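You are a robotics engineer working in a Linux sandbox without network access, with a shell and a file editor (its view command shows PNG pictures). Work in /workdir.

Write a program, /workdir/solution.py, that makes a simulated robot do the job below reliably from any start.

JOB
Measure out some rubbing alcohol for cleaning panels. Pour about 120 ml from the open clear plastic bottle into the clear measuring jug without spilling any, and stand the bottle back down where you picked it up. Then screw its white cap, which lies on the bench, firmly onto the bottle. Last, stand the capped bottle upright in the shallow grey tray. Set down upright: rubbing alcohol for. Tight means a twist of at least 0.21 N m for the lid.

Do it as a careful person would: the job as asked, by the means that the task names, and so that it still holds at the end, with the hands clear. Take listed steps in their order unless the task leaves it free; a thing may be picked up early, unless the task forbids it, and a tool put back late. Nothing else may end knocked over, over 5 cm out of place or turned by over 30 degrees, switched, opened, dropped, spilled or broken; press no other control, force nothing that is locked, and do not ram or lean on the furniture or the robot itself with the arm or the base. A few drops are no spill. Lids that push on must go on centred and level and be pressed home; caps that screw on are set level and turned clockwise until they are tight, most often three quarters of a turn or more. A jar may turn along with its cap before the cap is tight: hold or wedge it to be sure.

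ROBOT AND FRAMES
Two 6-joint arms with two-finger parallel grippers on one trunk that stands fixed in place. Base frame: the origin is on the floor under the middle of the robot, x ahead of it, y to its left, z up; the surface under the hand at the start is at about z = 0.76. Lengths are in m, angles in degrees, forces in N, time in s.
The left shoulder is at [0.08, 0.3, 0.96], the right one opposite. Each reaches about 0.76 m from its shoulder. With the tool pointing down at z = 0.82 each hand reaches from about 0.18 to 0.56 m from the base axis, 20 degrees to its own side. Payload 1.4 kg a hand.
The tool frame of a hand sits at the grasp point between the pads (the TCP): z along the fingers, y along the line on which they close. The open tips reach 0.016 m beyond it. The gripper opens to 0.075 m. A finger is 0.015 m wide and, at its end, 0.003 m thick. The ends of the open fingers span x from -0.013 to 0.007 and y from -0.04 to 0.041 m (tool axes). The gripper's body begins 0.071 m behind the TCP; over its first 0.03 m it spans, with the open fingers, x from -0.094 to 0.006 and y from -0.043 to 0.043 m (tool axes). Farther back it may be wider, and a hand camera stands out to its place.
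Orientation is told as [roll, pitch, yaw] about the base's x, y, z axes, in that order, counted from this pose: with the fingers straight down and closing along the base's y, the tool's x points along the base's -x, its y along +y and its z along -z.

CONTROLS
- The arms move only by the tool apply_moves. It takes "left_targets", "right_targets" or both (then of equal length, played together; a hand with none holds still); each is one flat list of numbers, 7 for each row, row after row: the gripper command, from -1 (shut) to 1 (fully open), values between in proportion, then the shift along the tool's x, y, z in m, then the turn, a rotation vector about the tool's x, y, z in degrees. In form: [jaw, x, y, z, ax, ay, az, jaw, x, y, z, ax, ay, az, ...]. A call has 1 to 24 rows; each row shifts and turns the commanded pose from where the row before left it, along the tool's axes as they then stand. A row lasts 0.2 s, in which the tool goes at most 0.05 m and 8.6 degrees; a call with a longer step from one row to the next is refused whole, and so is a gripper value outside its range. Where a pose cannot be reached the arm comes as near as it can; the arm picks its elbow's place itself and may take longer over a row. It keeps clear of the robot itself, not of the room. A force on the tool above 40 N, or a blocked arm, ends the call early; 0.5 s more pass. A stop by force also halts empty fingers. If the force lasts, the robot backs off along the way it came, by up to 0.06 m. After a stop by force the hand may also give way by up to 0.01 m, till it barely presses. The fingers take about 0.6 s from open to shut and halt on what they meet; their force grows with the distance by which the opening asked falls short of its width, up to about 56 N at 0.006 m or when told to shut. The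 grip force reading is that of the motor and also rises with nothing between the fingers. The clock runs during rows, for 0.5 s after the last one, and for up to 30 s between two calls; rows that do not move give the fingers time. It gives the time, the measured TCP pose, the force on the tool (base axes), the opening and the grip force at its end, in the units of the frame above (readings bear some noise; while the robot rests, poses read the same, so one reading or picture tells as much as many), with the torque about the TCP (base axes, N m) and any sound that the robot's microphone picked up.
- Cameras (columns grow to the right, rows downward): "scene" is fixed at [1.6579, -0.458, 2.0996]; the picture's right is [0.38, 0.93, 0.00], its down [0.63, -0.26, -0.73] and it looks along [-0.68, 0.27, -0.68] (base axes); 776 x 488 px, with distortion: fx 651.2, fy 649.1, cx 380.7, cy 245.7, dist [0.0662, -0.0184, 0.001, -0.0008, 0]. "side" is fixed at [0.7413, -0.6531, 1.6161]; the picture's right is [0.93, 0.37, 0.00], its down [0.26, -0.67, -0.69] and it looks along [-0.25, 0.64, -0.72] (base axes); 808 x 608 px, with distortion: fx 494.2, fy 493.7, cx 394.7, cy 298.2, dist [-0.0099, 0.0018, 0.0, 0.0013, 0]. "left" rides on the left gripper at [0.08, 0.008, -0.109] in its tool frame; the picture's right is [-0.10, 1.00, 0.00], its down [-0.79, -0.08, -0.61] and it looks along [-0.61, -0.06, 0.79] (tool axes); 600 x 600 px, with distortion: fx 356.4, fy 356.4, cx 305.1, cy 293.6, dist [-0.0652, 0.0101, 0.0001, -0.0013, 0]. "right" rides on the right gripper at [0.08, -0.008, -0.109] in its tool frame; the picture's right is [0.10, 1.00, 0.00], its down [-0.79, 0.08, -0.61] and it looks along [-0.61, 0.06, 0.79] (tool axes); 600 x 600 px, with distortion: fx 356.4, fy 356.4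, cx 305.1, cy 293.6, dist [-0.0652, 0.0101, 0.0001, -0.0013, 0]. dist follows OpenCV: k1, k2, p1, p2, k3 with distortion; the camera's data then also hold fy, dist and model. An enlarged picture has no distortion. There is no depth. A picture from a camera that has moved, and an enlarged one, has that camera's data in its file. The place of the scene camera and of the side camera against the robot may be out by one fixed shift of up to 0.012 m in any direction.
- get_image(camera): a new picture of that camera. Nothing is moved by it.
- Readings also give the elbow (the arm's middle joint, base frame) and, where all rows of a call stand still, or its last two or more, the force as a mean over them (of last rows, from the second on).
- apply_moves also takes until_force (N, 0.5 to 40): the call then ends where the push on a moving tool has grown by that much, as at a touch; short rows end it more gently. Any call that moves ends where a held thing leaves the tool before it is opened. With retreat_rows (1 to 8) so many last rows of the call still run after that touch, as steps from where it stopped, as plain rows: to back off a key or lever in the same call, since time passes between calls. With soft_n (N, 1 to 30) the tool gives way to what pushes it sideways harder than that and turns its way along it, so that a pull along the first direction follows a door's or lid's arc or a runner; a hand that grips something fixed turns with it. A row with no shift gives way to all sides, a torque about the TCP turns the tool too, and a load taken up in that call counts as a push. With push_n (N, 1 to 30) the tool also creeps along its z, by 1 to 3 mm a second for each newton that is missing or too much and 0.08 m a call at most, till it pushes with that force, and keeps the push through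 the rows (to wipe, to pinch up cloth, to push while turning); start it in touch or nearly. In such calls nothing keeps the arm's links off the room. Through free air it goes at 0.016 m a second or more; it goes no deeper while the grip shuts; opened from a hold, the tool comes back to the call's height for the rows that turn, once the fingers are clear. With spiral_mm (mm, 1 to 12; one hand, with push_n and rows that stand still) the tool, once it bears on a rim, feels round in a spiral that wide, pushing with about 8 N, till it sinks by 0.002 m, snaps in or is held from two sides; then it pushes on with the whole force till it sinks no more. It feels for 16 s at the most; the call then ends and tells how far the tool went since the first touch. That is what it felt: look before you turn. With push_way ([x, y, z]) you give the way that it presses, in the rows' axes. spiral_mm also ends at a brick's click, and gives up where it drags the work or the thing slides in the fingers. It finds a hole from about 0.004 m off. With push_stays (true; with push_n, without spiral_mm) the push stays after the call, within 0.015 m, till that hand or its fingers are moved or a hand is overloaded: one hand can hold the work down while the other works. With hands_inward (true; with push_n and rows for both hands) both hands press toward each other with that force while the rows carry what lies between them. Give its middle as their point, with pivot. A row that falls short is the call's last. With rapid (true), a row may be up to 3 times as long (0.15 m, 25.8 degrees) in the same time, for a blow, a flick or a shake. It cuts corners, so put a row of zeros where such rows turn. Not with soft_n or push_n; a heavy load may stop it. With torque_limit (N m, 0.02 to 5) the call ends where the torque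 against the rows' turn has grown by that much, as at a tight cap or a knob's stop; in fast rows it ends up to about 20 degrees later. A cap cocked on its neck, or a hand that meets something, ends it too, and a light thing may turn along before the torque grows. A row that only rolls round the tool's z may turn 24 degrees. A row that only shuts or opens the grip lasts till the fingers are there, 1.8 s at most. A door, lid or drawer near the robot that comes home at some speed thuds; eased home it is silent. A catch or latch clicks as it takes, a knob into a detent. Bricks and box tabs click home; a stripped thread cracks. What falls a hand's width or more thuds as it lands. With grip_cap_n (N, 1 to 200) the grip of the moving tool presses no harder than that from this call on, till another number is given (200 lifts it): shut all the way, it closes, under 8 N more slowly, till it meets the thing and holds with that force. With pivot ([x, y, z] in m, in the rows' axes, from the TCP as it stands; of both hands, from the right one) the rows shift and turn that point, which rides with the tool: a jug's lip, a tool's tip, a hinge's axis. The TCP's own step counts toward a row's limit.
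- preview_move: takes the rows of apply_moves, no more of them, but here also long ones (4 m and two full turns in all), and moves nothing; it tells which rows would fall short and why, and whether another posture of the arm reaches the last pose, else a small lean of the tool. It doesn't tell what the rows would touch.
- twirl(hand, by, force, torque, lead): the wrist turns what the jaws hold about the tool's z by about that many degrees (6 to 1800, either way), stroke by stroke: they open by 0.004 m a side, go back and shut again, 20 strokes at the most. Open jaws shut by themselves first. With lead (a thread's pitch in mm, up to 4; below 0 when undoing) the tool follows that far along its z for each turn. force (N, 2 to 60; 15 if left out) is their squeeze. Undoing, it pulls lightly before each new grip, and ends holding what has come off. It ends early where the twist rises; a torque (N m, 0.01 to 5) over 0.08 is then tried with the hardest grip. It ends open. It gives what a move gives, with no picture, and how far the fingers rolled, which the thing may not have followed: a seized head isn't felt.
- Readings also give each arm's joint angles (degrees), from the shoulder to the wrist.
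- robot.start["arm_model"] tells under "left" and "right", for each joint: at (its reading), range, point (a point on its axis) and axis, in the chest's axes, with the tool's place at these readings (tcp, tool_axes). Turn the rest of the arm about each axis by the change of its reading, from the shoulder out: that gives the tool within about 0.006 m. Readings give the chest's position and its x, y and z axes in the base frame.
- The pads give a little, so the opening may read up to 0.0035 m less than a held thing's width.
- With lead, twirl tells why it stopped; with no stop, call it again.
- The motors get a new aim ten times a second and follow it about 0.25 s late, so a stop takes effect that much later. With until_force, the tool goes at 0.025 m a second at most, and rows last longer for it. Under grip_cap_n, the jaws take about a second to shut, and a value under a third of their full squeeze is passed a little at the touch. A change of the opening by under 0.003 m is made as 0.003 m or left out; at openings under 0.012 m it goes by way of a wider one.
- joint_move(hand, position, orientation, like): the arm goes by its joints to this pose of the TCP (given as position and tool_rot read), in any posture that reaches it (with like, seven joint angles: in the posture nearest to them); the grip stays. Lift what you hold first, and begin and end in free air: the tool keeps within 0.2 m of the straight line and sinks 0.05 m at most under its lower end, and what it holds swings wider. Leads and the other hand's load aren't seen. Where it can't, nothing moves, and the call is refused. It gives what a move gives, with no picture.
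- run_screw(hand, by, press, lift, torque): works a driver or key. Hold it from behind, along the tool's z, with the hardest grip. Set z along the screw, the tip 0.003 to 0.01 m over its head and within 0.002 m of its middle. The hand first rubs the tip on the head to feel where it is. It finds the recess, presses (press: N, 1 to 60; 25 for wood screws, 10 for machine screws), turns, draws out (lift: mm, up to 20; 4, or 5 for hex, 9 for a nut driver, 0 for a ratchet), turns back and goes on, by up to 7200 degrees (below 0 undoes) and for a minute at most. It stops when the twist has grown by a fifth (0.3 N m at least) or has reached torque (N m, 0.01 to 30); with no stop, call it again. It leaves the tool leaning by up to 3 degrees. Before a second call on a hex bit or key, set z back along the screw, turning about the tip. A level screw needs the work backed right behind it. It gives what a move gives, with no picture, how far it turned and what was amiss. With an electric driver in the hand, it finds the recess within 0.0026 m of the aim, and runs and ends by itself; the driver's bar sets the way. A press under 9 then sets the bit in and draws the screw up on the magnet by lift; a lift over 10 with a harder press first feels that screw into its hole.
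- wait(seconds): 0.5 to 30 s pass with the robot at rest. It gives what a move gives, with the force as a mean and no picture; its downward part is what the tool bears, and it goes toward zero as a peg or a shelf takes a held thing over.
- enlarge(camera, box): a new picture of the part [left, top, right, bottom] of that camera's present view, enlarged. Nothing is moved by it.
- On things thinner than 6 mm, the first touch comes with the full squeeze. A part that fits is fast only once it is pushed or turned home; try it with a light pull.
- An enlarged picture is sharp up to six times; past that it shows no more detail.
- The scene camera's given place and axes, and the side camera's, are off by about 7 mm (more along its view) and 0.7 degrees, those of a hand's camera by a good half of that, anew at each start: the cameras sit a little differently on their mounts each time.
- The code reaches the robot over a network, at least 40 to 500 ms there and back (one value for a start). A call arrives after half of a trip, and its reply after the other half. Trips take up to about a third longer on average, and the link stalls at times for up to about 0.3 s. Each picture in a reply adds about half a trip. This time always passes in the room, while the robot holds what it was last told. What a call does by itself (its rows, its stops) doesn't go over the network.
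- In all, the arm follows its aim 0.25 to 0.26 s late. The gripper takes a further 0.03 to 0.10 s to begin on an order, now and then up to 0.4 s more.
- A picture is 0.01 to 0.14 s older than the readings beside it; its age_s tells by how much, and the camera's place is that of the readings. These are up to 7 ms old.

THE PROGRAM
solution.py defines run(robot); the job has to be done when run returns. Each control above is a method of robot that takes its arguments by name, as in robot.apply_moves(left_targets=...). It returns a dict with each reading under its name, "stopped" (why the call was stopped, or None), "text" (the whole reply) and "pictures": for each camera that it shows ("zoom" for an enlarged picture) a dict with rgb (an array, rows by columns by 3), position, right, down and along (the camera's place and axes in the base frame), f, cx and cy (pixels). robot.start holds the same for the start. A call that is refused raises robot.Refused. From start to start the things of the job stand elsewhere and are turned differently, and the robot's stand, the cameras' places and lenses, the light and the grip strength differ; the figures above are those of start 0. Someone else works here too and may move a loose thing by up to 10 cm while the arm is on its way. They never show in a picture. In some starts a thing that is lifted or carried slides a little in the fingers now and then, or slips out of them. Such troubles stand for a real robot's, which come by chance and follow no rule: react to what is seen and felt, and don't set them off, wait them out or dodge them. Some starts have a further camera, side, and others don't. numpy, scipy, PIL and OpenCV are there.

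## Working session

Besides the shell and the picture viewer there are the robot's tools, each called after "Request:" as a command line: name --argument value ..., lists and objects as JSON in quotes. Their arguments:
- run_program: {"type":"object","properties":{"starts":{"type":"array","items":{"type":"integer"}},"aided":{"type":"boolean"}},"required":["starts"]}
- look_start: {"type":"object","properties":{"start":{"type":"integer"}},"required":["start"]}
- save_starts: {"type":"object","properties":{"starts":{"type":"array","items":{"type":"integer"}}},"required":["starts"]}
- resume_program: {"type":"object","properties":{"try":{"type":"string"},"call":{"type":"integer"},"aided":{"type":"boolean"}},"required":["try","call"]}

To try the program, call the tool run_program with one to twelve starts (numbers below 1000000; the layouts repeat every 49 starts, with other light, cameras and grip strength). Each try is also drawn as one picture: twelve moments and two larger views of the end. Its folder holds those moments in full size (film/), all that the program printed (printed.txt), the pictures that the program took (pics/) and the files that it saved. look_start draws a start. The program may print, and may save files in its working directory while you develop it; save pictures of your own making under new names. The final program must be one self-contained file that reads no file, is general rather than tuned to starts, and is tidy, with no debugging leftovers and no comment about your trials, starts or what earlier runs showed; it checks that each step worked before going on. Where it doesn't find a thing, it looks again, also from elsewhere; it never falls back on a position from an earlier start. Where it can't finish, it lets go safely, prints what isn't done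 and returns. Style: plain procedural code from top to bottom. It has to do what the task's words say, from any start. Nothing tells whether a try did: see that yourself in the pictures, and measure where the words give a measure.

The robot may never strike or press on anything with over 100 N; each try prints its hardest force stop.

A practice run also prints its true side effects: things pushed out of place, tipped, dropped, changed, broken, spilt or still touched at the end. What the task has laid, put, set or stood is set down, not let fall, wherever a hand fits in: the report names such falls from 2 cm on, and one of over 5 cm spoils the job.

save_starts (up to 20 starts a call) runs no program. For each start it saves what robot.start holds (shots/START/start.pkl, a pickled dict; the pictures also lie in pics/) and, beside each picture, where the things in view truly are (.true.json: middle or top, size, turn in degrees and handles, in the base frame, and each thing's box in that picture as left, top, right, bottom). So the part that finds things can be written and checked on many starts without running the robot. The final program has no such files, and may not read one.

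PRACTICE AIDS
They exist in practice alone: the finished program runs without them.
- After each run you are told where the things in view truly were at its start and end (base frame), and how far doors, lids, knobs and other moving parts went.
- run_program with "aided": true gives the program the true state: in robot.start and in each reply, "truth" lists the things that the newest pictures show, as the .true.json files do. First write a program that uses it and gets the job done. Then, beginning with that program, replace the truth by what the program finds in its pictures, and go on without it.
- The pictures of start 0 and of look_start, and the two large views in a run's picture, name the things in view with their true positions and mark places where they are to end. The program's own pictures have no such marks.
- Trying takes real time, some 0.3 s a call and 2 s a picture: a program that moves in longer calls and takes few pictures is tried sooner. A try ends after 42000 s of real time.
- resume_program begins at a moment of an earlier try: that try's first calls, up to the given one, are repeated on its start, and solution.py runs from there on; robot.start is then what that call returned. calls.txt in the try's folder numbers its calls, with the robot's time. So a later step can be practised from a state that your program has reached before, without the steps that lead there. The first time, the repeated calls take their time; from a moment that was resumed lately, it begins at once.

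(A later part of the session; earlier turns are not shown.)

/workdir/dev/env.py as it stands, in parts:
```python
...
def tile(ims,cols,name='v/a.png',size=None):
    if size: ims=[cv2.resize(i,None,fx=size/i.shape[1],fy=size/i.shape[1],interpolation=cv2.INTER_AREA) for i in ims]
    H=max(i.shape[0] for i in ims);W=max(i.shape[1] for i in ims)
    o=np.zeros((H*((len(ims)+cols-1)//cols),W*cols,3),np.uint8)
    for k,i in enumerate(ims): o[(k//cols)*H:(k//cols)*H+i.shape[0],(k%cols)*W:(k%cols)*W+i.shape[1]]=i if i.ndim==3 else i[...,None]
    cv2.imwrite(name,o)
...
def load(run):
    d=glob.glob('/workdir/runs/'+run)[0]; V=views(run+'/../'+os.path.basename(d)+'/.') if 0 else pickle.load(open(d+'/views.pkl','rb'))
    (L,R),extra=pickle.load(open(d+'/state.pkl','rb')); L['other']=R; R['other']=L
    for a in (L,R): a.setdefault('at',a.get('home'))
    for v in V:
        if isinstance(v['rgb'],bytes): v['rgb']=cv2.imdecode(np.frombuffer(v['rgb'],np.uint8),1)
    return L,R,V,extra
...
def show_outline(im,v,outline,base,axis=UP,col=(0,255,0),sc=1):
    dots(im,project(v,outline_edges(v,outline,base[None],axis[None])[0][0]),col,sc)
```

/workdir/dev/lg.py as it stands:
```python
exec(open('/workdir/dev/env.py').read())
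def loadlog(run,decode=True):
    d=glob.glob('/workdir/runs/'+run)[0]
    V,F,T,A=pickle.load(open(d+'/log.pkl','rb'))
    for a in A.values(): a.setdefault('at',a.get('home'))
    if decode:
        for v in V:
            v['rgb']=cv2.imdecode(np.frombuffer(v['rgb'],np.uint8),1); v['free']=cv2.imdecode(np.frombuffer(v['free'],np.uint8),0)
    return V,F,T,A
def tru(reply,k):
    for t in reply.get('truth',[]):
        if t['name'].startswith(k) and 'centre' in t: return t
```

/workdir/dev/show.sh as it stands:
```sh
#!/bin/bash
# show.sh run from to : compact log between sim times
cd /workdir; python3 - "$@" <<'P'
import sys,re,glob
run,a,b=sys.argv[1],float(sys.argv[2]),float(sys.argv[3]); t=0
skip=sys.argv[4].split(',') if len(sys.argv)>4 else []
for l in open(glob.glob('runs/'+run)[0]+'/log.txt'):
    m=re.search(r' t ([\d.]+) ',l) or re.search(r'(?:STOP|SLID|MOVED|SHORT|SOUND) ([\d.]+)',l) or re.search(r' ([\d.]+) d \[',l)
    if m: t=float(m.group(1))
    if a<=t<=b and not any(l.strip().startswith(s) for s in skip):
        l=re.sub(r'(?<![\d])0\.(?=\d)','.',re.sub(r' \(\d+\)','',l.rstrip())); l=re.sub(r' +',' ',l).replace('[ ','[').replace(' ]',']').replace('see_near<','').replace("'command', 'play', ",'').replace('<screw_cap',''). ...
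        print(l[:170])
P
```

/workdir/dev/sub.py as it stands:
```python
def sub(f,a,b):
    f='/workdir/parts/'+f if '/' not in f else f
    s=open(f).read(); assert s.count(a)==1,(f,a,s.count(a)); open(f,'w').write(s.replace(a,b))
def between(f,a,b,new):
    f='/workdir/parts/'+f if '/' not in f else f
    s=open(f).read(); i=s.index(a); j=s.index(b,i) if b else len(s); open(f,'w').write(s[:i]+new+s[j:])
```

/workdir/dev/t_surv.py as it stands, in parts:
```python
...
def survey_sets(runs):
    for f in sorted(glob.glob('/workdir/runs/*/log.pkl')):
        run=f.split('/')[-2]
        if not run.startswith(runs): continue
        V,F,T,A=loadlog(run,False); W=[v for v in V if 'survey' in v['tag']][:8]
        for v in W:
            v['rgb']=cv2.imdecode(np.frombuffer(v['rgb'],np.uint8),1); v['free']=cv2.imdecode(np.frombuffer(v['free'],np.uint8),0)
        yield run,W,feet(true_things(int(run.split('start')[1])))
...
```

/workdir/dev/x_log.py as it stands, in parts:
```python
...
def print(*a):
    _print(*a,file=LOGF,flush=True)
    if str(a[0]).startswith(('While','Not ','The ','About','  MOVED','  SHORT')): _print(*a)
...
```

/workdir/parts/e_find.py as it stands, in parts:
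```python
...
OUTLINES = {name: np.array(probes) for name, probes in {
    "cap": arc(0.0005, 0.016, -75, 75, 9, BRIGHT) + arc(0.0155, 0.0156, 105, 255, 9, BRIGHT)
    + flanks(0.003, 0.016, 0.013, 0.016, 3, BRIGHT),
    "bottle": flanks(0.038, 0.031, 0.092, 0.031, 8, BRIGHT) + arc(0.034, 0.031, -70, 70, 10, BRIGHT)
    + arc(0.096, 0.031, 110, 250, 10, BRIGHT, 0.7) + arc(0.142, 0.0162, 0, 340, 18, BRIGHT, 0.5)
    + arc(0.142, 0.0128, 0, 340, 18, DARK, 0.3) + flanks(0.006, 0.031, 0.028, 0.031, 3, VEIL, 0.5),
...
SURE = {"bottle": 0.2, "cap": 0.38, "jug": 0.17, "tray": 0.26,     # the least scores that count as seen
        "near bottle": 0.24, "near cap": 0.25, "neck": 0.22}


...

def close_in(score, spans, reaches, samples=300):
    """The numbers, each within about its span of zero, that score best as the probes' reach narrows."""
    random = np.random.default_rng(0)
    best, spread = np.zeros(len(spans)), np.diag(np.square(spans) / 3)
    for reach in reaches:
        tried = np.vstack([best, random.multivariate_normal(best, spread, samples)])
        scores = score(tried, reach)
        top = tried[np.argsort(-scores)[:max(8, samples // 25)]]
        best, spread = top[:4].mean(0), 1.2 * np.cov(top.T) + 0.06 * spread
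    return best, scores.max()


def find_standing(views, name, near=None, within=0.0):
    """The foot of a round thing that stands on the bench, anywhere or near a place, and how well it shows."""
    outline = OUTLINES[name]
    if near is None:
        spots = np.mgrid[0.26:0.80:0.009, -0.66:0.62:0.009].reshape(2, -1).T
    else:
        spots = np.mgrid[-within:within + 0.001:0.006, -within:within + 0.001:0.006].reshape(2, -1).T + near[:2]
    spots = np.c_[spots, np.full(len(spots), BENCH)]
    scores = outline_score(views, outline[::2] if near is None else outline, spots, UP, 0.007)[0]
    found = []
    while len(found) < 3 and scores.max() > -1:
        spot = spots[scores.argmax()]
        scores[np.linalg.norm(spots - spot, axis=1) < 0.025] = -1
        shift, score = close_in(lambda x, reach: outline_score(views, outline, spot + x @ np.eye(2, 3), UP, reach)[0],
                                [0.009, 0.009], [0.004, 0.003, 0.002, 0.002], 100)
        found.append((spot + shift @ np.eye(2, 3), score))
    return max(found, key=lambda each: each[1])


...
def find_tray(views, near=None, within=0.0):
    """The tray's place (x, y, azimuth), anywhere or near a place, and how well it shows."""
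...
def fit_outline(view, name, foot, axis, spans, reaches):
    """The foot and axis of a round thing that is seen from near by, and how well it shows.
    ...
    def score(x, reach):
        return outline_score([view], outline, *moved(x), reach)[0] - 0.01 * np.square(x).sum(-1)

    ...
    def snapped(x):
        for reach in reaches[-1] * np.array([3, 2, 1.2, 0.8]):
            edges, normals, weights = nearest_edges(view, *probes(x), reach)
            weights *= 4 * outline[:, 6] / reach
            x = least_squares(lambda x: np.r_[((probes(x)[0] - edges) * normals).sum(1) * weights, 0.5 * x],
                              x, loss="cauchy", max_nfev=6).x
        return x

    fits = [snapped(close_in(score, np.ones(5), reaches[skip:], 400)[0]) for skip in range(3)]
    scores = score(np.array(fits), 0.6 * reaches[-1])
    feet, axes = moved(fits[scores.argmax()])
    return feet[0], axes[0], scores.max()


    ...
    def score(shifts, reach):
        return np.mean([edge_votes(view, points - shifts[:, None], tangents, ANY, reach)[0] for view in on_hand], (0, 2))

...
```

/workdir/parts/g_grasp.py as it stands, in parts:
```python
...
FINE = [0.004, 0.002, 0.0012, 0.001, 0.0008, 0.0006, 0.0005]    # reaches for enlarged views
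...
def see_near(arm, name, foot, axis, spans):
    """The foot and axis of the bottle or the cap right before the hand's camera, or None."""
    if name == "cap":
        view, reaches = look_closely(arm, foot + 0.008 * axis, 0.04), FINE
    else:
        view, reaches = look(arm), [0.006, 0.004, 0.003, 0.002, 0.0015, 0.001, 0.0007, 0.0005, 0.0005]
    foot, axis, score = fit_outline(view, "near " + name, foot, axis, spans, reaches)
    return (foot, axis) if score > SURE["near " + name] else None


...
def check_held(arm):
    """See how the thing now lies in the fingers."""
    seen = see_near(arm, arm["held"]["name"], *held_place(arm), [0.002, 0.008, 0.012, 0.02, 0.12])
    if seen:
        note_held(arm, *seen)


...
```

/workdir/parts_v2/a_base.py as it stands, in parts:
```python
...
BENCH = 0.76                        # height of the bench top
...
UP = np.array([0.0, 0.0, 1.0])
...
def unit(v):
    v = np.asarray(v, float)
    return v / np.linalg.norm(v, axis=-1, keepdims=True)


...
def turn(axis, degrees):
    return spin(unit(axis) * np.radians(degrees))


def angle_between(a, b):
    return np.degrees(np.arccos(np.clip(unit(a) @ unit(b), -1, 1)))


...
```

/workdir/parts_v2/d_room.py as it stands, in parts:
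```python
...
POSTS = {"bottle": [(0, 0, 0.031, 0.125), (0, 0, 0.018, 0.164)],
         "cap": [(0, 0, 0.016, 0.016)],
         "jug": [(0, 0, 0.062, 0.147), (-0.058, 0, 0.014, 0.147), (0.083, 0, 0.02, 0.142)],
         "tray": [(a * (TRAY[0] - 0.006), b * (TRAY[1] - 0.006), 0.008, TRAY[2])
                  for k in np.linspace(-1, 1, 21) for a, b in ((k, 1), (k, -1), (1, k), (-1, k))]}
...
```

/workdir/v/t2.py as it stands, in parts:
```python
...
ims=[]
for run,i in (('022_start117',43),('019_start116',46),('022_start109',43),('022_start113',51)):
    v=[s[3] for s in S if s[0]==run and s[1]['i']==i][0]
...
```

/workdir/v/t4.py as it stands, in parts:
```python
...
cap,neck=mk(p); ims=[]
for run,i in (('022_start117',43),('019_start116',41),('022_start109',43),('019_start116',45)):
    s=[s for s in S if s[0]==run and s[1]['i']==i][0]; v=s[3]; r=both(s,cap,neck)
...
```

```bash
cd /workdir && cat dev/t_near.py | head -40; cat > dev/t_near2.py <<'P'
exec(open('/workdir/dev/lg.py').read())
cv2.setNumThreads(1)
def nearviews(runs):
    out=[]
    for f in sorted(glob.glob('/workdir/runs/*/log.pkl')):
        run=f.split('/')[-2]
        if not run.startswith(runs): continue
        V,F,T,A=loadlog(run,False)
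        for ft in F:
            v=V[ft['i']]; k={'near bottle':'rub','near cap':'lid'}.get(ft['name'])
            if k and 'see_cap' not in v['tag'] and k in v['truth']: out.append((run,ft,v,k))
    return out
def refit(run,ft,v,k,reaches):
    v=dict(v); v['rgb']=cv2.imdecode(np.frombuffer(v['rgb'],np.uint8),1); v['free']=np.ones(v['rgb'].shape[:2],np.uint8)
    f,a,s=fit_outline(v,ft['name'],ft['foot'],ft['axis'],ft['spans'],reaches if k=='rub' else FINE)
    T=v['truth'][k]; h=.079 if k=='rub' else .008; d=unit((f-v['C'])*[1,1,0]); M=np.array([np.cross(UP,d),d,UP])*1000
    return v,f,a,s,M@(f+h*a-T['centre']),M@(ft['out'][0]+h*ft['out'][1]-T['centre']),T['tilt']
if __name__=='__main__':
    N=nearviews(tuple(sys.argv[1].split(','))); R={}
    for run,ft,v,k in N:
        _,f,a,s,e,e0,tl=refit(run,ft,v,k,[.006,.004,.003,.002,.0015,.001,.001])
        R.setdefault((k,'held' if 'check_held' in v['tag'] else 'stand'),[]).append((run[-3:],ft['i'],s,ft['out'][2],e,e0,angle_between(a,UP)-tl,angle_between(ft['out'][1],UP)-tl))
    for key,r in R.items():
        E=np.array([x[4] for x in r]);E0=np.array([x[5] for x in r])
        print(key,len(r),'new med',np.median(E,0).round(1),'mad',np.median(abs(E-np.median(E,0)),0).round(1),'old',np.median(E0,0).round(1),np.median(abs(E0-np.median(E0,0)),0).round(1),'sc pct',np.percentile([x[2] for x in r],[5,25,50]).round(2))
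        for x in r:
            if x[2]<(.33 if key[0]=='rub' else .45) or abs(x[4]).max()>7 or abs(x[6])>2.5: print('  ',x[0],x[1],'%.2f/%.2f'%x[2:4],x[4].round(),x[5].round(),'tilt err %.1f %.1f'%x[6:8])
P
time python3 dev/t_near2.py 019,022
```

```text
exec(open('/workdir/dev/lg.py').read())
def nearset(name,runs=None):
    out=[]
    for f in sorted(glob.glob('/workdir/runs/*/log.pkl')):
        run=f.split('/')[-2]
        if runs and not run.startswith(runs): continue
        V,F,T,A=loadlog(run,False)
        for ft in F:
            v=V[ft['i']]
            if ft['name']==name and v['truth'].get('rub' if 'bottle' in name or name=='neck' else 'lid'):
                if isinstance(v['rgb'],bytes):
                    v['rgb']=cv2.imdecode(np.frombuffer(v['rgb'],np.uint8),1); v['free']=cv2.imdecode(np.frombuffer(v['free'],np.uint8),0)
                out.append((run,ft,v))
    return out
('rub', 'stand') 103 new med [0.6 1.8 0.3] mad [1.8 2.3 0.6] old [0.6 1.2 0.5] [1.7 2.6 0.7] sc pct [0.39 0.44 0.47]
   113 47 0.40/0.40 [4. 7. 1.] [4. 6. 1.] tilt err 0.0 0.0
   113 57 0.31/0.23 [ 3. 12.  3.] [5. 8. 2.] tilt err 0.0 0.0
   113 59 0.26/0.18 [ 3. 14.  5.] [5. 8. 2.] tilt err 0.0 0.0
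   113 61 0.28/0.20 [ 3. 12.  4.] [4. 8. 3.] tilt err 0.0 0.0
   117 59 0.29/0.24 [-2. -2.  1.] [-1. -1.  1.] tilt err -3.0 -3.0
('rub', 'held') 45 new med [ 0.   2.2 -0.1] mad [1.2 2.1 1.1] old [-0.8  4.3  0.1] [1.2 3.8 1.5] sc pct [0.29 0.33 0.39]
   109 13 0.32/0.27 [ 1.  1. -1.] [ 1. -1. -0.] tilt err 0.0 -0.1
   113 13 0.30/0.13 [ 1. -1. -0.] [-0.  3. -6.] tilt err 3.1 1.5
   113 31 0.29/0.31 [-2. -1. -1.] [-2. -4. -0.] tilt err -1.0 0.5
   105 11 0.31/0.34 [2. 2. 1.] [3. 4. 2.] tilt err -0.1 1.5
   105 13 0.32/0.22 [ 0.  3. -0.] [-1. 12. -4.] tilt err -2.5 3.4
   109 14 0.32/0.28 [ 1.  2. -0.] [ 1. 11. -3.] tilt err -2.9 2.4
   109 15 0.30/0.37 [  2.  10. -12.] [  0.  11. -13.] tilt err 7.7 5.7
   113 16 0.22/0.23 [-4.  8. -7.] [-4.  9. -4.] tilt err 1.0 -1.2
   117 11 0.32/0.36 [1. 4. 3.] [2. 5. 3.] tilt err -0.9 -1.9
   117 14 0.33/0.44 [ 22.   5. -21.] [ 22.   6. -22.] tilt err -0.6 0.6
   117 16 0.23/0.26 [ -2.   7. -29.] [ -3.   8. -29.] tilt err 1.8 2.6
   117 22 0.33/0.36 [-2.  2. -0.] [-2.  3. -0.] tilt err -1.3 -1.0
('lid', 'stand') 31 new med [ 0.9  2.1 -0. ] mad [0.8 1.8 0.5] old [0.2 0.9 1. ] [1.7 2.1 0.4] sc pct [0.21 0.49 0.6 ]
   113 53 0.21/0.05 [ 1. -2.  0.] [-2. 41.  1.] tilt err 0.0 0.0
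   113 55 0.21/0.04 [ 1. -2.  0.] [-3. 42.  2.] tilt err 0.0 0.0
   113 57 0.21/0.04 [ 1. -2.  0.] [-2. 41.  1.] tilt err 0.0 0.0
   113 59 0.20/0.04 [ 1. -1. -0.] [-4. 43.  1.] tilt err 0.0 0.0
   113 61 0.20/0.04 [ 1. -1.  0.] [-2. 46. -0.] tilt err 0.0 0.0
   113 63 0.21/0.05 [ 1. -1.  0.] [-2. 41.  1.] tilt err 0.0 0.0
   113 65 0.21/0.04 [ 1. -1.  0.] [-3. 42.  1.] tilt err 0.0 0.0
('lid', 'held') 22 new med [0.1 2.6 0. ] mad [1.7 1.7 0.5] old [0.1 0.9 0.7] [1.3 2.4 0.7] sc pct [0.3  0.41 0.49]
   109 43 0.10/0.07 [-3.  1. 11.] [ 1.  5. 14.] tilt err -89.1 -87.4
   113 36 0.37/0.38 [-4.  0.  1.] [-4. -2.  2.] tilt err 0.5 1.0
   113 44 0.29/0.28 [-2. -4.  2.] [-1.  6. 15.] tilt err 3.6 -0.4
   105 24 0.49/0.43 [-0.  0. -0.] [-1. -2.  0.] tilt err 3.9 3.6
   109 55 0.34/0.36 [ 2. -2.  2.] [ 2. -3.  2.] tilt err 3.1 3.7
   113 27 0.42/0.43 [-2.  1. -0.] [-2. -1.  1.] tilt err 0.4 0.9
   113 45 0.44/0.17 [2. 2. 0.] [ 1.  4. -2.] tilt err 0.2 11.5
   113 48 0.41/0.46 [-3.  3. -1.] [-3.  0.  0.] tilt err 0.4 0.3
   117 27 0.37/0.29 [2. 5. 0.] [2. 3. 1.] tilt err 0.4 1.1
real	1m17.966s
user	1m16.348s
sys	0m0.340s
```

```bash
cd /workdir && cat > v/t5.py <<'P'
__name__='x'
exec(open('/workdir/dev/t_near2.py').read())
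N=nearviews(('019','022')); ims=[]
for key in [('022_start117',14),('022_start117',16),('022_start109',15),('022_start113',16),('022_start113',13),('022_start105',13),('022_start113',44),('022_start109',55)]:
    for run,ft,v,k in N:
        if (run,ft['i'])==key:
            v,f,a,s,e,e0,tl=refit(run,ft,v,k,[.006,.004,.003,.002,.0015,.001,.001])
            im=bgr(v,.8); show_outline(im,v,OUTLINES[ft['name']],f,a,(0,255,0)); show_outline(im,v,OUTLINES[ft['name']],ft['foot'],ft['axis'],(0,0,255))
            im=cv2.resize(im[::-1,::-1],(450,450),interpolation=cv2.INTER_AREA); cv2.putText(im,'%s %d %.2f'%(run[-3:],ft['i'],s),(5,20),0,.7,(0,255,255),2); ims.append(im)
tile(ims,4)
P
python3 v/t5.py; grep -n "SLID\|check_held\|While\|pick_up [lr]" runs/022_start117/log.txt | head -20 | sed -E 's/ +/ /g' | cut -c1-150;  grep -n "SLID\|While" runs/022_start1{09,13,05}/log.txt | head -20 | sed -E 's/ +/ /g' | cut -c1-150
```

```text
11: fit 11 near bottle see_near<check_held<pick_up<pour 88.7 d [ 3.8 -3.8 1.7] lean 2.7 sc 0.36
12:pick_up l t 88.7 (100) R[ 0.462 -0.272 0.86 ]/3/-148 L[ 0.38 -0.08 0.768]/0/-90 gap 0.0581 22.5
14: fit 13 near bottle see_near<check_held<pour 108.3 d [ -0.8 1. -15.9] lean 3.9 sc 0.27
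16: fit 14 near bottle see_near<check_held<pour 114.3 d [ 3.3 11.3 -9.8] lean 2.7 sc 0.44
23: SLID 143.7 rub [ 4. 1. -4.] ['command', 'play', 'go', 'go_to']
25: fit 16 near bottle see_near<check_held<set_down<carry_bottle 147.6 d [-2.2 -0.2 -2.4] lean 3.8 sc 0.26
37: fit 21 near bottle see_near<check_held<pick_up<pick_bottle_for 197.8 d [ 4.1 -1.4 1.4] lean 1.9 sc 0.39
38:pick_up r t 197.8 (257) R[ 0.459 -0.262 0.877]/1/-155 L[ 0.38 -0.08 0.768]/0/-90 gap 0.0582 22.6
40: fit 22 near bottle see_near<check_held<set_down<carry_bottle 204.7 d [-0.3 -0.9 -0.7] lean 0.7 sc 0.36
51: fit 27 near cap see_near<check_held<pick_up<screw_cap 250.6 d [ 0.4 -1.4 0.3] lean 1.1 sc 0.29
52:pick_up l t 250.6 (323) R[ 0.452 -0.102 0.839]/0/-74 L[ 0.38 -0.08 0.807]/0/-90 gap 0.0307 25.4
56:While screwing the cap on: the bottle does not stand where the hand expects it.
61: fit 30 near cap see_near<check_held<set_down<regroup 293.1 d [ 1.1 -1.5 -3.8] lean 8.2 sc 0.24
74: fit 35 near cap see_near<check_held<pick_up<screw_cap 337.6 d [-0.1 0.5 -0.2] lean 0.5 sc 0.52
75:pick_up l t 337.6 (439) R[ 0.454 -0.106 0.839]/0/-85 L[ 0.352 -0.026 0.807]/0/-98 gap 0.0307 25.8
81: fit 38 near cap see_near<check_held<screw_cap 365.4 d [-0. -0.3 0.1] lean 0.4 sc 0.54
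154:While screwing the cap on: the cap does not go onto the neck.
158:While screwing the cap on: the bottle does not stand where the hand expects it.
162: SLID 539.0 lid [-5. 2. 1.] ['command', 'play', 'go', 'go_to']
163: SLID 540.7 lid [ 7. -2. -0.] ['command', 'command', 'play', 'go']
runs/022_start109/log.txt:24: SLID 139.2 rub [12. 2. 2.] ['command', 'play', 'go', 'go_to']
runs/022_start109/log.txt:30:While standing the bottle back: stopped in row 1 (left hand): the arm was blocked (hand on something outside); the comman
runs/022_start109/log.txt:107:While screwing the cap on: the cap or the bottle's neck is not where the hand expects it.
runs/022_start109/log.txt:151:While screwing the cap on: the cap or the bottle's neck is not where the hand expects it.
runs/022_start109/log.txt:169:While screwing the cap on: the cap or the bottle's neck is not where the hand expects it.
runs/022_start109/log.txt:186:While screwing the cap on: the cap or the bottle's neck is not where the hand expects it.
runs/022_start109/log.txt:192:While screwing the cap on: the bottle does not stand where the hand expects it.
runs/022_start109/log.txt:207:While screwing the cap on: the cap or the bottle's neck is not where the hand expects it.
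runs/022_start109/log.txt:224:While screwing the cap on: the cap or the bottle's neck is not where the hand expects it.
runs/022_start109/log.txt:241:While screwing the cap on: the cap or the bottle's neck is not where the hand expects it.
runs/022_start113/log.txt:23:While pouring 120 ml into the jug: the right arm does not get where it is sent.
runs/022_start113/log.txt:56: SLID 252.6 lid [ 0. -3. -3.] ['command', 'play', 'go', 'rest']
runs/022_start113/log.txt:65: SLID 284.6 rub [25. -2. 9.] ['command', 'play', 'go', 'go_to']
runs/022_start113/log.txt:67: SLID 286.9 rub [37. -2. 17.] ['command', 'play', 'follow', 'move']
runs/022_start113/log.txt:68:While screwing the cap on: the bottle slipped out of the fingers.
runs/022_start113/log.txt:71: SLID 302.3 lid [-1. 2. 4.] ['command', 'play', 'go', 'go_to']
runs/022_start113/log.txt:91: SLID 409.2 lid [-1. 4. 0.] ['command', 'play', 'go', 'go_to']
runs/022_start113/log.txt:116:While screwing the cap on: the cap or the bottle's neck is not where the hand expects it.
runs/022_start113/log.txt:118: SLID 478.9 rub [-4. -1. -0.] ['command', 'set_jaw', 'regroup']
runs/022_start113/log.txt:121: SLID 481.4 rub [ 14. -2. -11.] ['command', 'play', 'back_out', 'regroup']
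```

View /workdir/v/a.png

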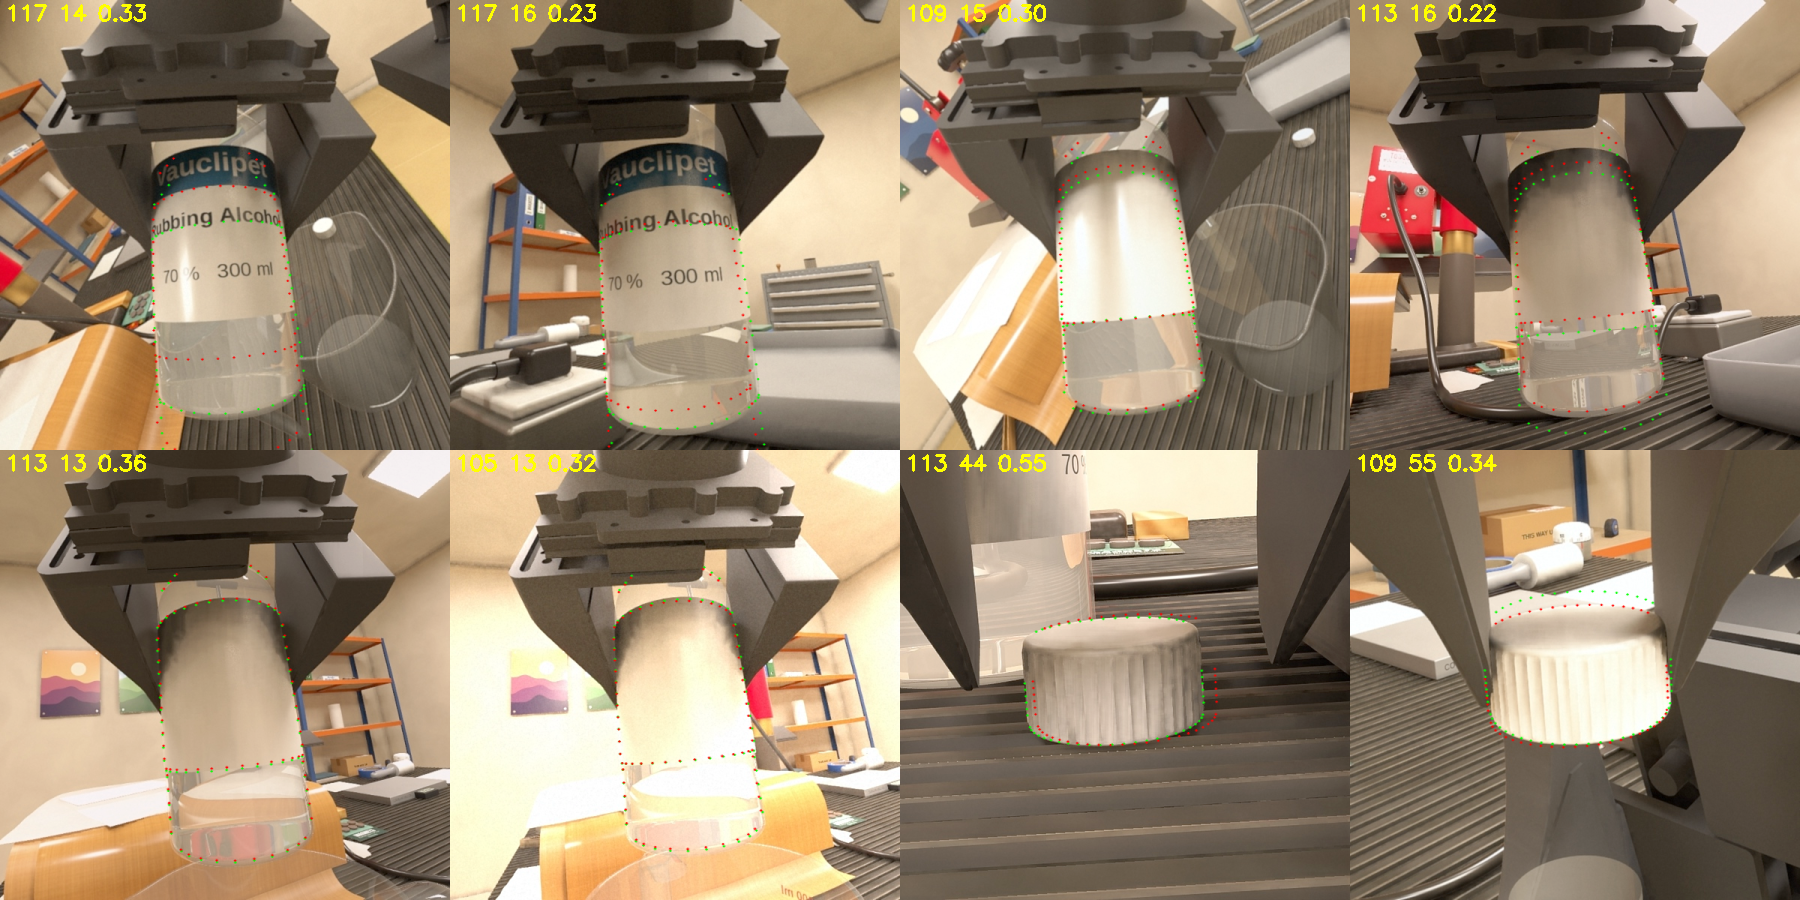

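```bash
cd /workdir && python3 - <<'P'
exec(open('dev/sub.py').read())
sub('e_find.py','''    fits = [snapped(close_in(score, np.ones(5), reaches[skip:], 400)[0]) for skip in range(3)]
''','''    fits = [snapped(x) for x in [np.zeros(5), *(close_in(score, np.ones(5), reaches[skip:], 400)[0] for skip in range(3))]]
''')
P
cat > v/t6.py <<'P'
__name__='x'
exec(open('/workdir/dev/t_near2.py').read())
N=[n for n in nearviews(('018','019','022')) if n[3]=='rub' and 'check_held' in n[2]['tag']]
RE=[.006,.004,.003,.002,.0015,.001,.001]; out=[]
for run,ft,v,k in N:
    v['rgb']=cv2.imdecode(np.frombuffer(v['rgb'],np.uint8),1); v['free']=np.ones(v['rgb'].shape[:2],np.uint8)
    c=np.array(v['truth']['rub']['centre']); y=v['pose'][1][:,1]; best=[]
    for piv in (-12,-6,0,6,12):
        a=turn(y,piv)@ft['axis']
        f,a,s=fit_outline(v,'near bottle',c-.079*a,a,[.003,.004,.003,.02,.05],RE[2:])
        best.append((s-.02*abs(angle_between(a,UP)-v['truth']['rub']['tilt'])-10*np.linalg.norm(f+.079*a-c),s,f,a))
    _,s,f,a=max(best,key=lambda b:b[0]); v.pop('shades'); v.pop('held',0)
    out.append((run,ft['i'],v,f,a)); print(run[-3:],ft['i'],'%.2f'%s,'%.0f'%(1000*np.linalg.norm(f+.079*a-c)),'%.0f/%d'%(angle_between(a,UP),v['truth']['rub']['tilt']),end=' | ')
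pickle.dump(out,open('v/heldset.pkl','wb'))
ims=[]
for run,i,v,f,a in out[::2][:24]:
    im=bgr(v,.8); show_outline(im,v,OUTLINES['near bottle'],f,a,(0,255,0)); im=im[::-1,::-1][150:,140:470]
    im=cv2.resize(im,None,fx=.7,fy=.7,interpolation=cv2.INTER_AREA); cv2.putText(im,'%s %d'%(run[-3:],i),(5,20),0,.6,(0,255,255),2); ims.append(im)
tile(ims,8)
P
time python3 v/t6.py
```

```text
rt0 11 0.33 3 1/1 | rt0 12 0.41 3 2/3 | rt0 15 0.42 5 3/3 | rt0 19 0.36 3 2/0 | rt0 24 0.39 4 2/0 | rt1 11 0.43 3 2/1 | rt1 12 0.36 3 0/2 | rt1 15 0.42 2 4/4 | rt1 19 0.42 2 2/1 | rt1 31 0.38 3 1/1 | rt1 54 0.39 4 2/1 | rt1 59 0.38 1 2/0 | 109 11 0.39 2 1/2 | 109 13 0.30 1 7/5 | 109 14 0.46 2 56/57 | 109 25 0.35 1 1/1 | 109 30 0.44 2 0/1 | 109 31 0.43 2 1/0 | 113 11 0.45 4 2/1 | 113 13 0.31 2 4/1 | 113 14 0.46 1 57/58 | 113 31 0.32 4 5/5 | 113 40 0.45 2 1/1 | 113 41 0.47 2 1/1 | 113 49 0.49 1 1/1 | 113 50 0.46 2 0/1 | 116 11 0.38 4 1/1 | 116 13 0.39 3 2/4 | 116 14 0.48 2 58/59 | 116 24 0.42 1 2/1 | 116 29 0.45 4 0/1 | 116 30 0.42 2 1/1 | 105 11 0.29 3 1/1 | 105 13 0.33 3 0/3 | 105 14 0.41 3 58/60 | 105 16 0.37 1 2/0 | 109 11 0.45 3 2/3 | 109 14 0.32 3 0/3 | 109 15 0.47 3 54/55 | 109 17 0.37 2 12/10 | 109 21 0.40 7 1/2 | 109 22 0.36 7 0/1 | 109 27 0.35 7 2/3 | 109 28 0.42 7 0/2 | 113 11 0.36 2 1/1 | 113 13 0.38 2 1/2 | 113 14 0.49 2 56/57 | 113 16 0.31 3 3/3 | 113 21 0.43 6 1/1 | 113 22 0.44 5 1/1 | 113 31 0.41 4 1/2 | 117 11 0.29 5 2/3 | 117 13 0.38 5 1/1 | 117 14 0.40 4 54/55 | 117 16 0.36 5 3/1 | 117 21 0.35 4 1/1 | 117 22 0.36 3 1/2 | 
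real	1m24.471s
user	1m23.188s
sys	0m0.495s
```

View /workdir/v/a.png

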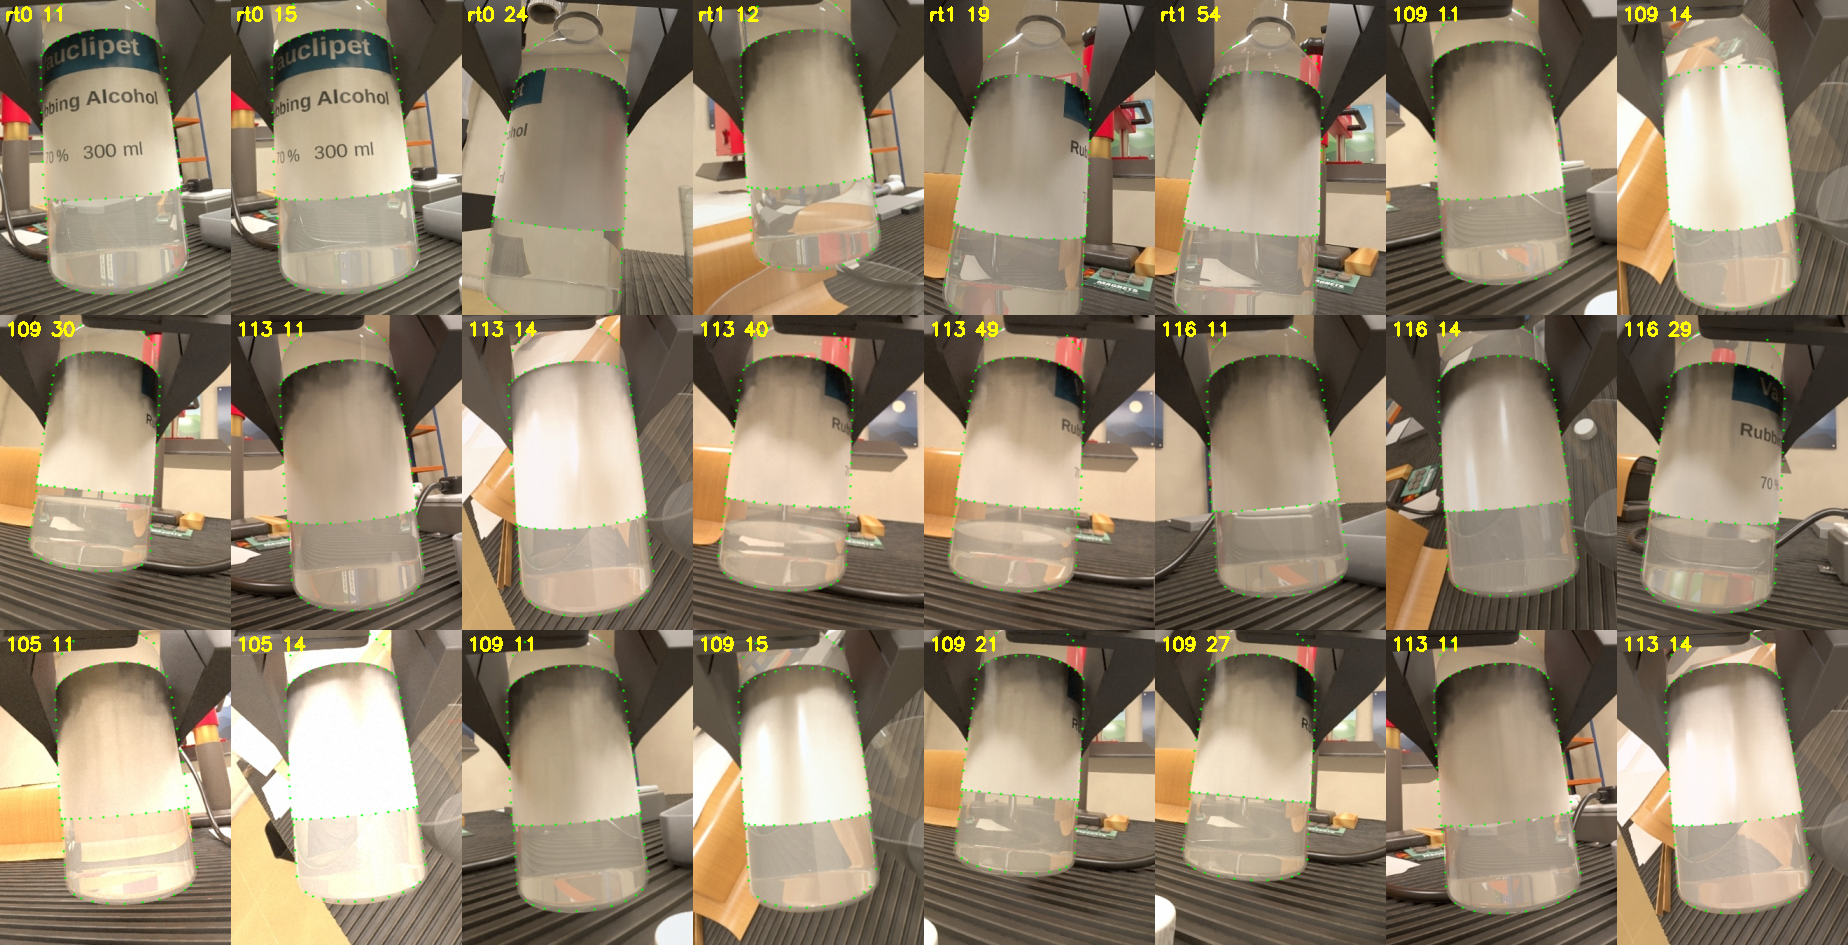

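```bash
cd /workdir && cat > v/t7.py <<'P'
exec(open('/workdir/dev/lg.py').read())
cv2.setNumThreads(1)
H=pickle.load(open('v/heldset.pkl','rb'))[::1]
old=close_in
def de(score,spans,reaches,samples=300):
    random=np.random.default_rng(len(reaches))
    tried=random.normal(size=(3*samples,len(spans)))*spans*.6; tried[0]=0
    for reach in reaches:
        scores=score(tried,reach)
        top=tried[np.argsort(-scores)[:samples//8]]
        a,b,c=top[random.integers(len(top),size=(3,samples))]
        tried=np.vstack([top,a+random.uniform(.1,.8,(samples,1))*(b-c)])
    return top[0],scores.max()
def test(nm,RE,spans):
    rnd=np.random.default_rng(0); t0=time.time(); res=[]
    for run,i,v,f,a in H:
        R=v['pose'][1]; tcp=v['pose'][0]; row=[]
        for slide,piv in ((3,3),(16,9)):
            Q=turn(R[:,1],piv*rnd.choice([-1,1])); a0=Q@a; f0=tcp+Q@(f-tcp)+a0*slide/1000+rnd.normal(size=3)*.001
            g,b,s=fit_outline(v,'near bottle',f0,a0,spans,RE)
            row.append((s,max(np.linalg.norm(g-f),np.linalg.norm(g+.158*b-f-.158*a))*1000))
        res.append(row); v.pop('shades')
    r=np.array(res)
    print(nm,['bad %d (accepted %d) good-rej %d med %.1f'%((r[:,k,1]>9).sum(),((r[:,k,1]>9)&(r[:,k,0]>.26)).sum(),((r[:,k,1]<=9)&(r[:,k,0]<=.26)).sum(),np.median(r[:,k,1])) for k in (0,1)],'%.1fs'%((time.time()-t0)/len(H)/2),[(H[j][0][-3:],H[j][1],k,round(r[j,k,0],2),round(r[j,k,1])) for j,k in np.argwhere(r[:,:,1]>9)][:9],flush=True)
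if sys.argv[1]=='a':
    test('cem',[.006,.004,.003,.002,.0015,.001,.001],[.002,.008,.016,.02,.16])
    test('cem fine',[.003,.002,.0015,.0015,.001,.001,.001],[.002,.008,.016,.02,.16])
else:
    close_in=de
    test('de',[.006,.004,.003,.002,.0015,.001,.001],[.002,.008,.016,.02,.16])
    test('de fine',[.003,.002,.0015,.0015,.001,.001,.001],[.002,.008,.016,.02,.16])
P
(python3 v/t7.py a & python3 v/t7.py b; wait) 2>&1 | sed 's/np.float64//g; s/np.int64//g'
```

```text
cem ['bad 0 (accepted 0) good-rej 0 med 0.4', 'bad 6 (accepted 1) good-rej 0 med 0.3'] 0.4s [('rt1', 12, (1), (0.22), 34), ('109', 13, (1), (0.19), 33), ('116', 13, (1), (0.21), 32), ('105', 13, (1), (0.21), 19), ('113', 31, (1), (0.28), 31), ('117', 16, (1), (0.17), 34)]
de ['bad 0 (accepted 0) good-rej 0 med 0.3', 'bad 1 (accepted 0) good-rej 0 med 0.3'] 0.5s [('105', 13, (1), (0.21), 19)]
cem fine ['bad 0 (accepted 0) good-rej 0 med 0.4', 'bad 4 (accepted 1) good-rej 0 med 0.3'] 0.4s [('rt1', 12, (1), (0.21), 34), ('116', 13, (1), (0.21), 32), ('105', 13, (1), (0.21), 19), ('113', 31, (1), (0.28), 31)]
de fine ['bad 0 (accepted 0) good-rej 0 med 0.3', 'bad 1 (accepted 0) good-rej 0 med 0.3'] 0.5s [('117', 16, (1), (0.19), 35)]
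```

```bash
cd /workdir && cat dev/t_surv.py; python3 - <<'P'
exec(open('dev/sub.py').read())
between('e_find.py','def close_in(','def find_standing(','''def close_in(score, spans, reaches, samples=300):
    """The numbers, each within about its span of zero, that score best as the probes' reach narrows."""
    tried = RANDOM.normal(size=(3 * samples, len(spans))) * spans * 0.6
    for reach in reaches:
        scores = score(tried, reach)
        top = tried[np.argsort(-scores)[:samples // 8]]
        a, b, c = top[RANDOM.integers(len(top), size=(3, samples))]
        tried = np.vstack([top, a + RANDOM.uniform(0.1, 0.8, (samples, 1)) * (b - c)])
    return top[0], scores.max()


''')
sub('e_find.py','''        "near bottle": 0.24, "near cap": 0.25, "neck": 0.22}
''','''        "near bottle": 0.25, "near cap": 0.3, "neck": 0.25}
RANDOM = np.random.default_rng(0)
''')
sub('g_grasp.py','[0.006, 0.004, 0.003, 0.002, 0.0015, 0.001, 0.0007, 0.0005, 0.0005]','[0.006, 0.004, 0.003, 0.002, 0.0015, 0.001, 0.001]')
sub('g_grasp.py','[0.002, 0.008, 0.012, 0.02, 0.12])','[0.002, 0.008, 0.016, 0.02, 0.16])')
P
```

```text
exec(open('/workdir/dev/t_neck.py').read())
def survey_sets(runs):
    for f in sorted(glob.glob('/workdir/runs/*/log.pkl')):
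        run=f.split('/')[-2]
        if not run.startswith(runs): continue
        V,F,T,A=loadlog(run,False); W=[v for v in V if 'survey' in v['tag']][:8]
        for v in W:
            v['rgb']=cv2.imdecode(np.frombuffer(v['rgb'],np.uint8),1); v['free']=cv2.imdecode(np.frombuffer(v['free'],np.uint8),0)
        yield run,W,feet(true_things(int(run.split('start')[1])))
def best_false(views,name,truth):
    outline=OUTLINES[name]; spots=np.mgrid[0.26:0.80:0.009,-0.66:0.62:0.009].reshape(2,-1).T; spots=np.c_[spots,np.full(len(spots),BENCH)]
    sc=outline_score(views,outline[::2],spots,UP,.007)[0]; d=np.linalg.norm(spots-truth,axis=1); ct=sc[d<.012].max(); sc[d<.025]=-1; cf=sc.max(); out=[]
    for k in range(3):
        s=spots[sc.argmax()]; sc[np.linalg.norm(spots-s,axis=1)<.025]=-1
        x,score=close_in(lambda x,reach: outline_score(views,outline,s+x@np.eye(2,3),UP,reach)[0],[.009,.009],[.004,.003,.002,.002],100)
        if np.linalg.norm(s+x@np.eye(2,3)-truth)>.015: out.append(score)
    return ct,cf,max(out or [0])
```

```bash
cd /workdir && cat > dev/t_surv2.py <<'P'
exec(open('/workdir/dev/t_surv.py').read())
for run,W,Tr in survey_sets(tuple(sys.argv[1].split(','))):
    o=[]
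    for name in POSTS:
        if name=='tray': pl,s=find_tray(W); f=np.r_[pl[:2],BENCH]
        else: f,s=find_standing(W,name)
        o.append('%s %.2f %.0f'%(name,s,1000*np.linalg.norm(f-Tr[name])))
    print(run,len(W),' | '.join(o),flush=True)
P
(python3 dev/t_surv2.py 018,019,022 > v/surv.txt 2>&1 &) ; dev/show.sh 022_start113 95 310 "find,set_jaw" | head -60
```

```text
 SHORT 95.6 [go, bring_to_jug] right hand out of reach, approached as far as the arm can: row 6 (row 6: the arm would meet the robots body; short by .02 m and 2.0 degrees
 fit 13 near bottle check_held<pour 95.6 d [2.2 -1.7 -2.7] lean 3.8 sc .32
tilt_bottle l t 101.8 60 -> 58.2 R[.477 .457 1.003]/57/30 L[.43 .02 .768]/0/-90 .0582 22.3
 fit 14 near bottle check_held<pour 101.8 d [-.6 .3 .1] lean .9 sc .45
 fit 15 jug foot make_gauge<pour 103.9 d [.7 1.8 -2.1] lean .0 sc .31
tilt_bottle l t 109.1 66 -> 66.2 R[.467 .47 .992]/64/30 L[.43 .02 .768]/0/-90 .0582 21.7
tilt_bottle l t 110.7 50 -> 51.3 R[.482 .444 .996]/49/30 L[.43 .02 .768]/0/-90 .0582 22.3
tilt_bottle l t 116.8 0 -> 1.3 R[.495 .43 1.02]/2/34 L[.43 .02 .768]/0/-90 .0582 22.3
 SHORT 130.6 [command, command, command, command] right hand out of reach, approached as far as the arm can: row 1 (row 1: joint 4 at its end (1 is at the shoulder); shor
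While pouring 120 ml into the jug: the right arm does not get where it is sent.
bring_over l t 144.7 [.5269 .0719 .76] az -26 R[.522 .08 .878]/3/25 L[.43 .02 .768]/0/-90 .0582 21.9
 fit 16 near bottle check_held<set_down<regroup 144.7 d [3.4 -1.2 -4.] lean 1.8 sc .23
back_out l t 155.0 R[.525 .077 .839]/0/25 L[.43 .02 .768]/0/-90 .075 .0
 fit 17 near bottle see_standing<let_go<set_down 155.0 d [-3.6 2.7 1.3] lean .0 sc .48
set_down l t 160.4 R[.525 .077 .839]/0/25 .075 .1
regroup l t 160.4 R[.525 .077 .839]/0/25 .075 .1
pour l t 160.4 R[.525 .077 .839]/0/25 .075 .1
 fit 19 near bottle see_standing<take_hold<pick_up 175.9 d [4.3 -1.6 -1.5] lean .0 sc .51
 fit 20 near bottle see_standing<take_hold<pick_up 183.1 d [0. .7 -.9] lean .0 sc .49
take_hold r t 186.7 R[.525 .076 .839]/1/25 L[.43 .02 .768]/0/-90 .057 21.9
 fit 21 near bottle check_held<pick_up<pick_bottle_for 190.7 d [3.1 0. .6] lean 1.8 sc .44
pick_up r t 190.7 R[.521 .072 .87]/1/25 L[.43 .02 .768]/0/-90 .057 21.6
bring_over r t 192.9 [.5269 .0719 .76] az 9 R[.521 .072 .88]/1/25 L[.43 .02 .768]/0/-90 .057 21.9
 fit 22 near bottle check_held<set_down<carry_bottle 192.9 d [.7 1.2 -.1] lean .6 sc .48
back_out r t 206.3 R[.519 .071 .839]/0/24 L[.43 .02 .768]/0/-90 .075 .2
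 fit 23 near bottle see_standing<let_go<set_down 206.3 d [-5.8 .5 -1.3] lean .0 sc .44
set_down r t 214.7 R[.519 .071 .839]/0/24 .075 .0
plan_capping l t 214.7 left first True [.4928 .06 .76] az 90 R[.519 .071 .839]/0/24 .075 .0
 fit 25 near cap see_standing<take_hold<pick_up 229.7 d [-.5 .8 1.] lean .0 sc .62
 fit 26 near cap see_standing<take_hold<pick_up 237.2 d [-1.3 -2.1 -.2] lean .0 sc .53
take_hold l t 242.3 R[.519 .071 .839]/0/24 L[.43 .02 .768]/0/-90 .0306 21.8
 fit 27 near cap check_held<pick_up 245.9 d [-.1 .8 .1] lean .9 sc .43
pick_up l t 245.9 R[.519 .071 .839]/0/24 L[.43 .019 .808]/0/-90 .0306 21.7
 SLID 252.6 lid [0. -3. -3.] [go, rest]
 fit 29 near bottle see_standing<take_hold<pick_up 267.7 d [3.4 -.6 -1.] lean .0 sc .54
 fit 30 near bottle see_standing<take_hold<pick_up 274.8 d [1.5 -.2 -.9] lean .0 sc .49
take_hold r t 278.3 R[.519 .071 .839]/0/24 L[.315 .357 1.071]/16/-49 .0573 22.2
 fit 31 near bottle check_held<pick_up<pick_bottle_for 282.2 d [4.6 .8 -.1] lean 2.4 sc .45
pick_up r t 282.2 R[.515 .067 .871]/2/24 L[.315 .357 1.072]/16/-49 .0573 22.4
 SLID 284.6 rub [25. -2. 9.] [go, go_to]
 STOP 286.9 [follow, move] stopped in row 1 (right hand): the held thing left the tool; the commanded pose is now the measured one
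 SLID 286.9 rub [37. -2. 17.] [follow, move]
While screwing the cap on: the bottle slipped out of the fingers.
back_out r t 291.4 R[.503 .062 .839]/0/11 L[.315 .358 1.072]/16/-49 .0747 .0
 SLID 302.3 lid [-1. 2. 4.] [go, go_to]
bring_over l t 305.2 [.444 .0292 .76] az -35 R[.503 .062 .839]/0/11 L[.449 .029 .808]/1/-64 .0306 20.6
 fit 32 near cap check_held<set_down<regroup 305.2 d [-.3 .5 .4] lean .5 sc .47
```

```bash
cd /workdir && dev/show.sh 022_start117 245 300 "find" | head -30;  dev/show.sh 022_start109 135 175 "find" | head -30
```

```text
set_jaw l t 247.0 .000 p [.3779 -.0769 .7806] R[.452 -.102 .839]/0/-74 L[.379 -.081 .768]/0/-90 .0307 25.6
take_hold l t 247.0 R[.452 -.102 .839]/0/-74 L[.379 -.081 .768]/0/-90 .0307 25.6
 fit 27 near cap check_held<pick_up 250.6 d [.4 -1.4 .3] lean 1.1 sc .29
pick_up l t 250.6 R[.452 -.102 .839]/0/-74 L[.38 -.08 .807]/0/-90 .0307 25.4
set_jaw r t 259.4 .075 p [.3148 -.3576 1.0815] R[.452 -.102 .839]/0/-74 L[.449 -.102 .961]/1/-102 .075 .0
 fit 28 near bottle see_standing<take_hold 266.0 d [-1.3 1.9 1.] lean .0 sc .45
 fit 29 near bottle see_standing<take_hold 273.4 d [-0. -.6 .1] lean .0 sc .22
While screwing the cap on: the bottle does not stand where the hand expects it.
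set_jaw r t 276.1 .075 p [.4496 -.103 .8485] R[.452 -.102 .839]/0/-74 L[.45 -.101 .961]/1/-102 .075 .1
 MOVED 278.7 rub [2. -4. 0.] 0 [back_out, regroup]
back_out r t 278.7 R[.454 -.106 .839]/0/-85 L[.45 -.101 .961]/1/-102 .075 .0
bring_over l t 293.1 [.3535 -.0276 .76] az -38 R[.454 -.106 .839]/0/-85 L[.352 -.027 .806]/1/-98 .0307 24.8
 fit 30 near cap check_held<set_down<regroup 293.1 d [1.1 -1.5 -3.8] lean 8.2 sc .24
 SLID 139.2 rub [12. 2. 2.] [go, go_to]
bring_over l t 142.3 [.6537 -.0889 .76] az -33 R[.641 -.077 .869]/10/43 L[.58 -.08 .768]/0/-90 .0573 24.7
 fit 17 near bottle check_held<set_down<carry_bottle 142.3 d [5. -3.3 -16.7] lean 1.1 sc .21
 SHORT 155.5 [command, set_jaw, let_go, set_down] left hand out of reach, approached as far as the arm can: row 1 (row 1: the arm cant take that pose from this posture; s
set_jaw l t 155.5 .075 p [.6524 -.0866 .8447] R[.654 -.087 .839]/0/43 L[.58 -.08 .768]/0/-90 .075 .1
 STOP 160.5 [command, command, command, play] stopped in row 1 (left hand): the arm was blocked (hand on something outside); the commanded pose is now the measured one
While standing the bottle back: stopped in row 1 (left hand): the arm was blocked (hand on something outside); the commanded pose is now the measured one.
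set_jaw l t 162.2 .075 p [.5819 -.0393 .8434] R[.654 -.087 .839]/0/43 L[.58 -.08 .768]/0/-90 .075 .1
back_out l t 164.5 R[.654 -.087 .839]/0/43 L[.58 -.08 .768]/0/-90 .075 .0
set_jaw r t 171.2 .075 p [.3241 -.3628 1.0786] R[.654 -.087 .839]/0/43 .075 .0
regroup l t 172.2 R[.654 -.087 .839]/0/43 .075 .0
```

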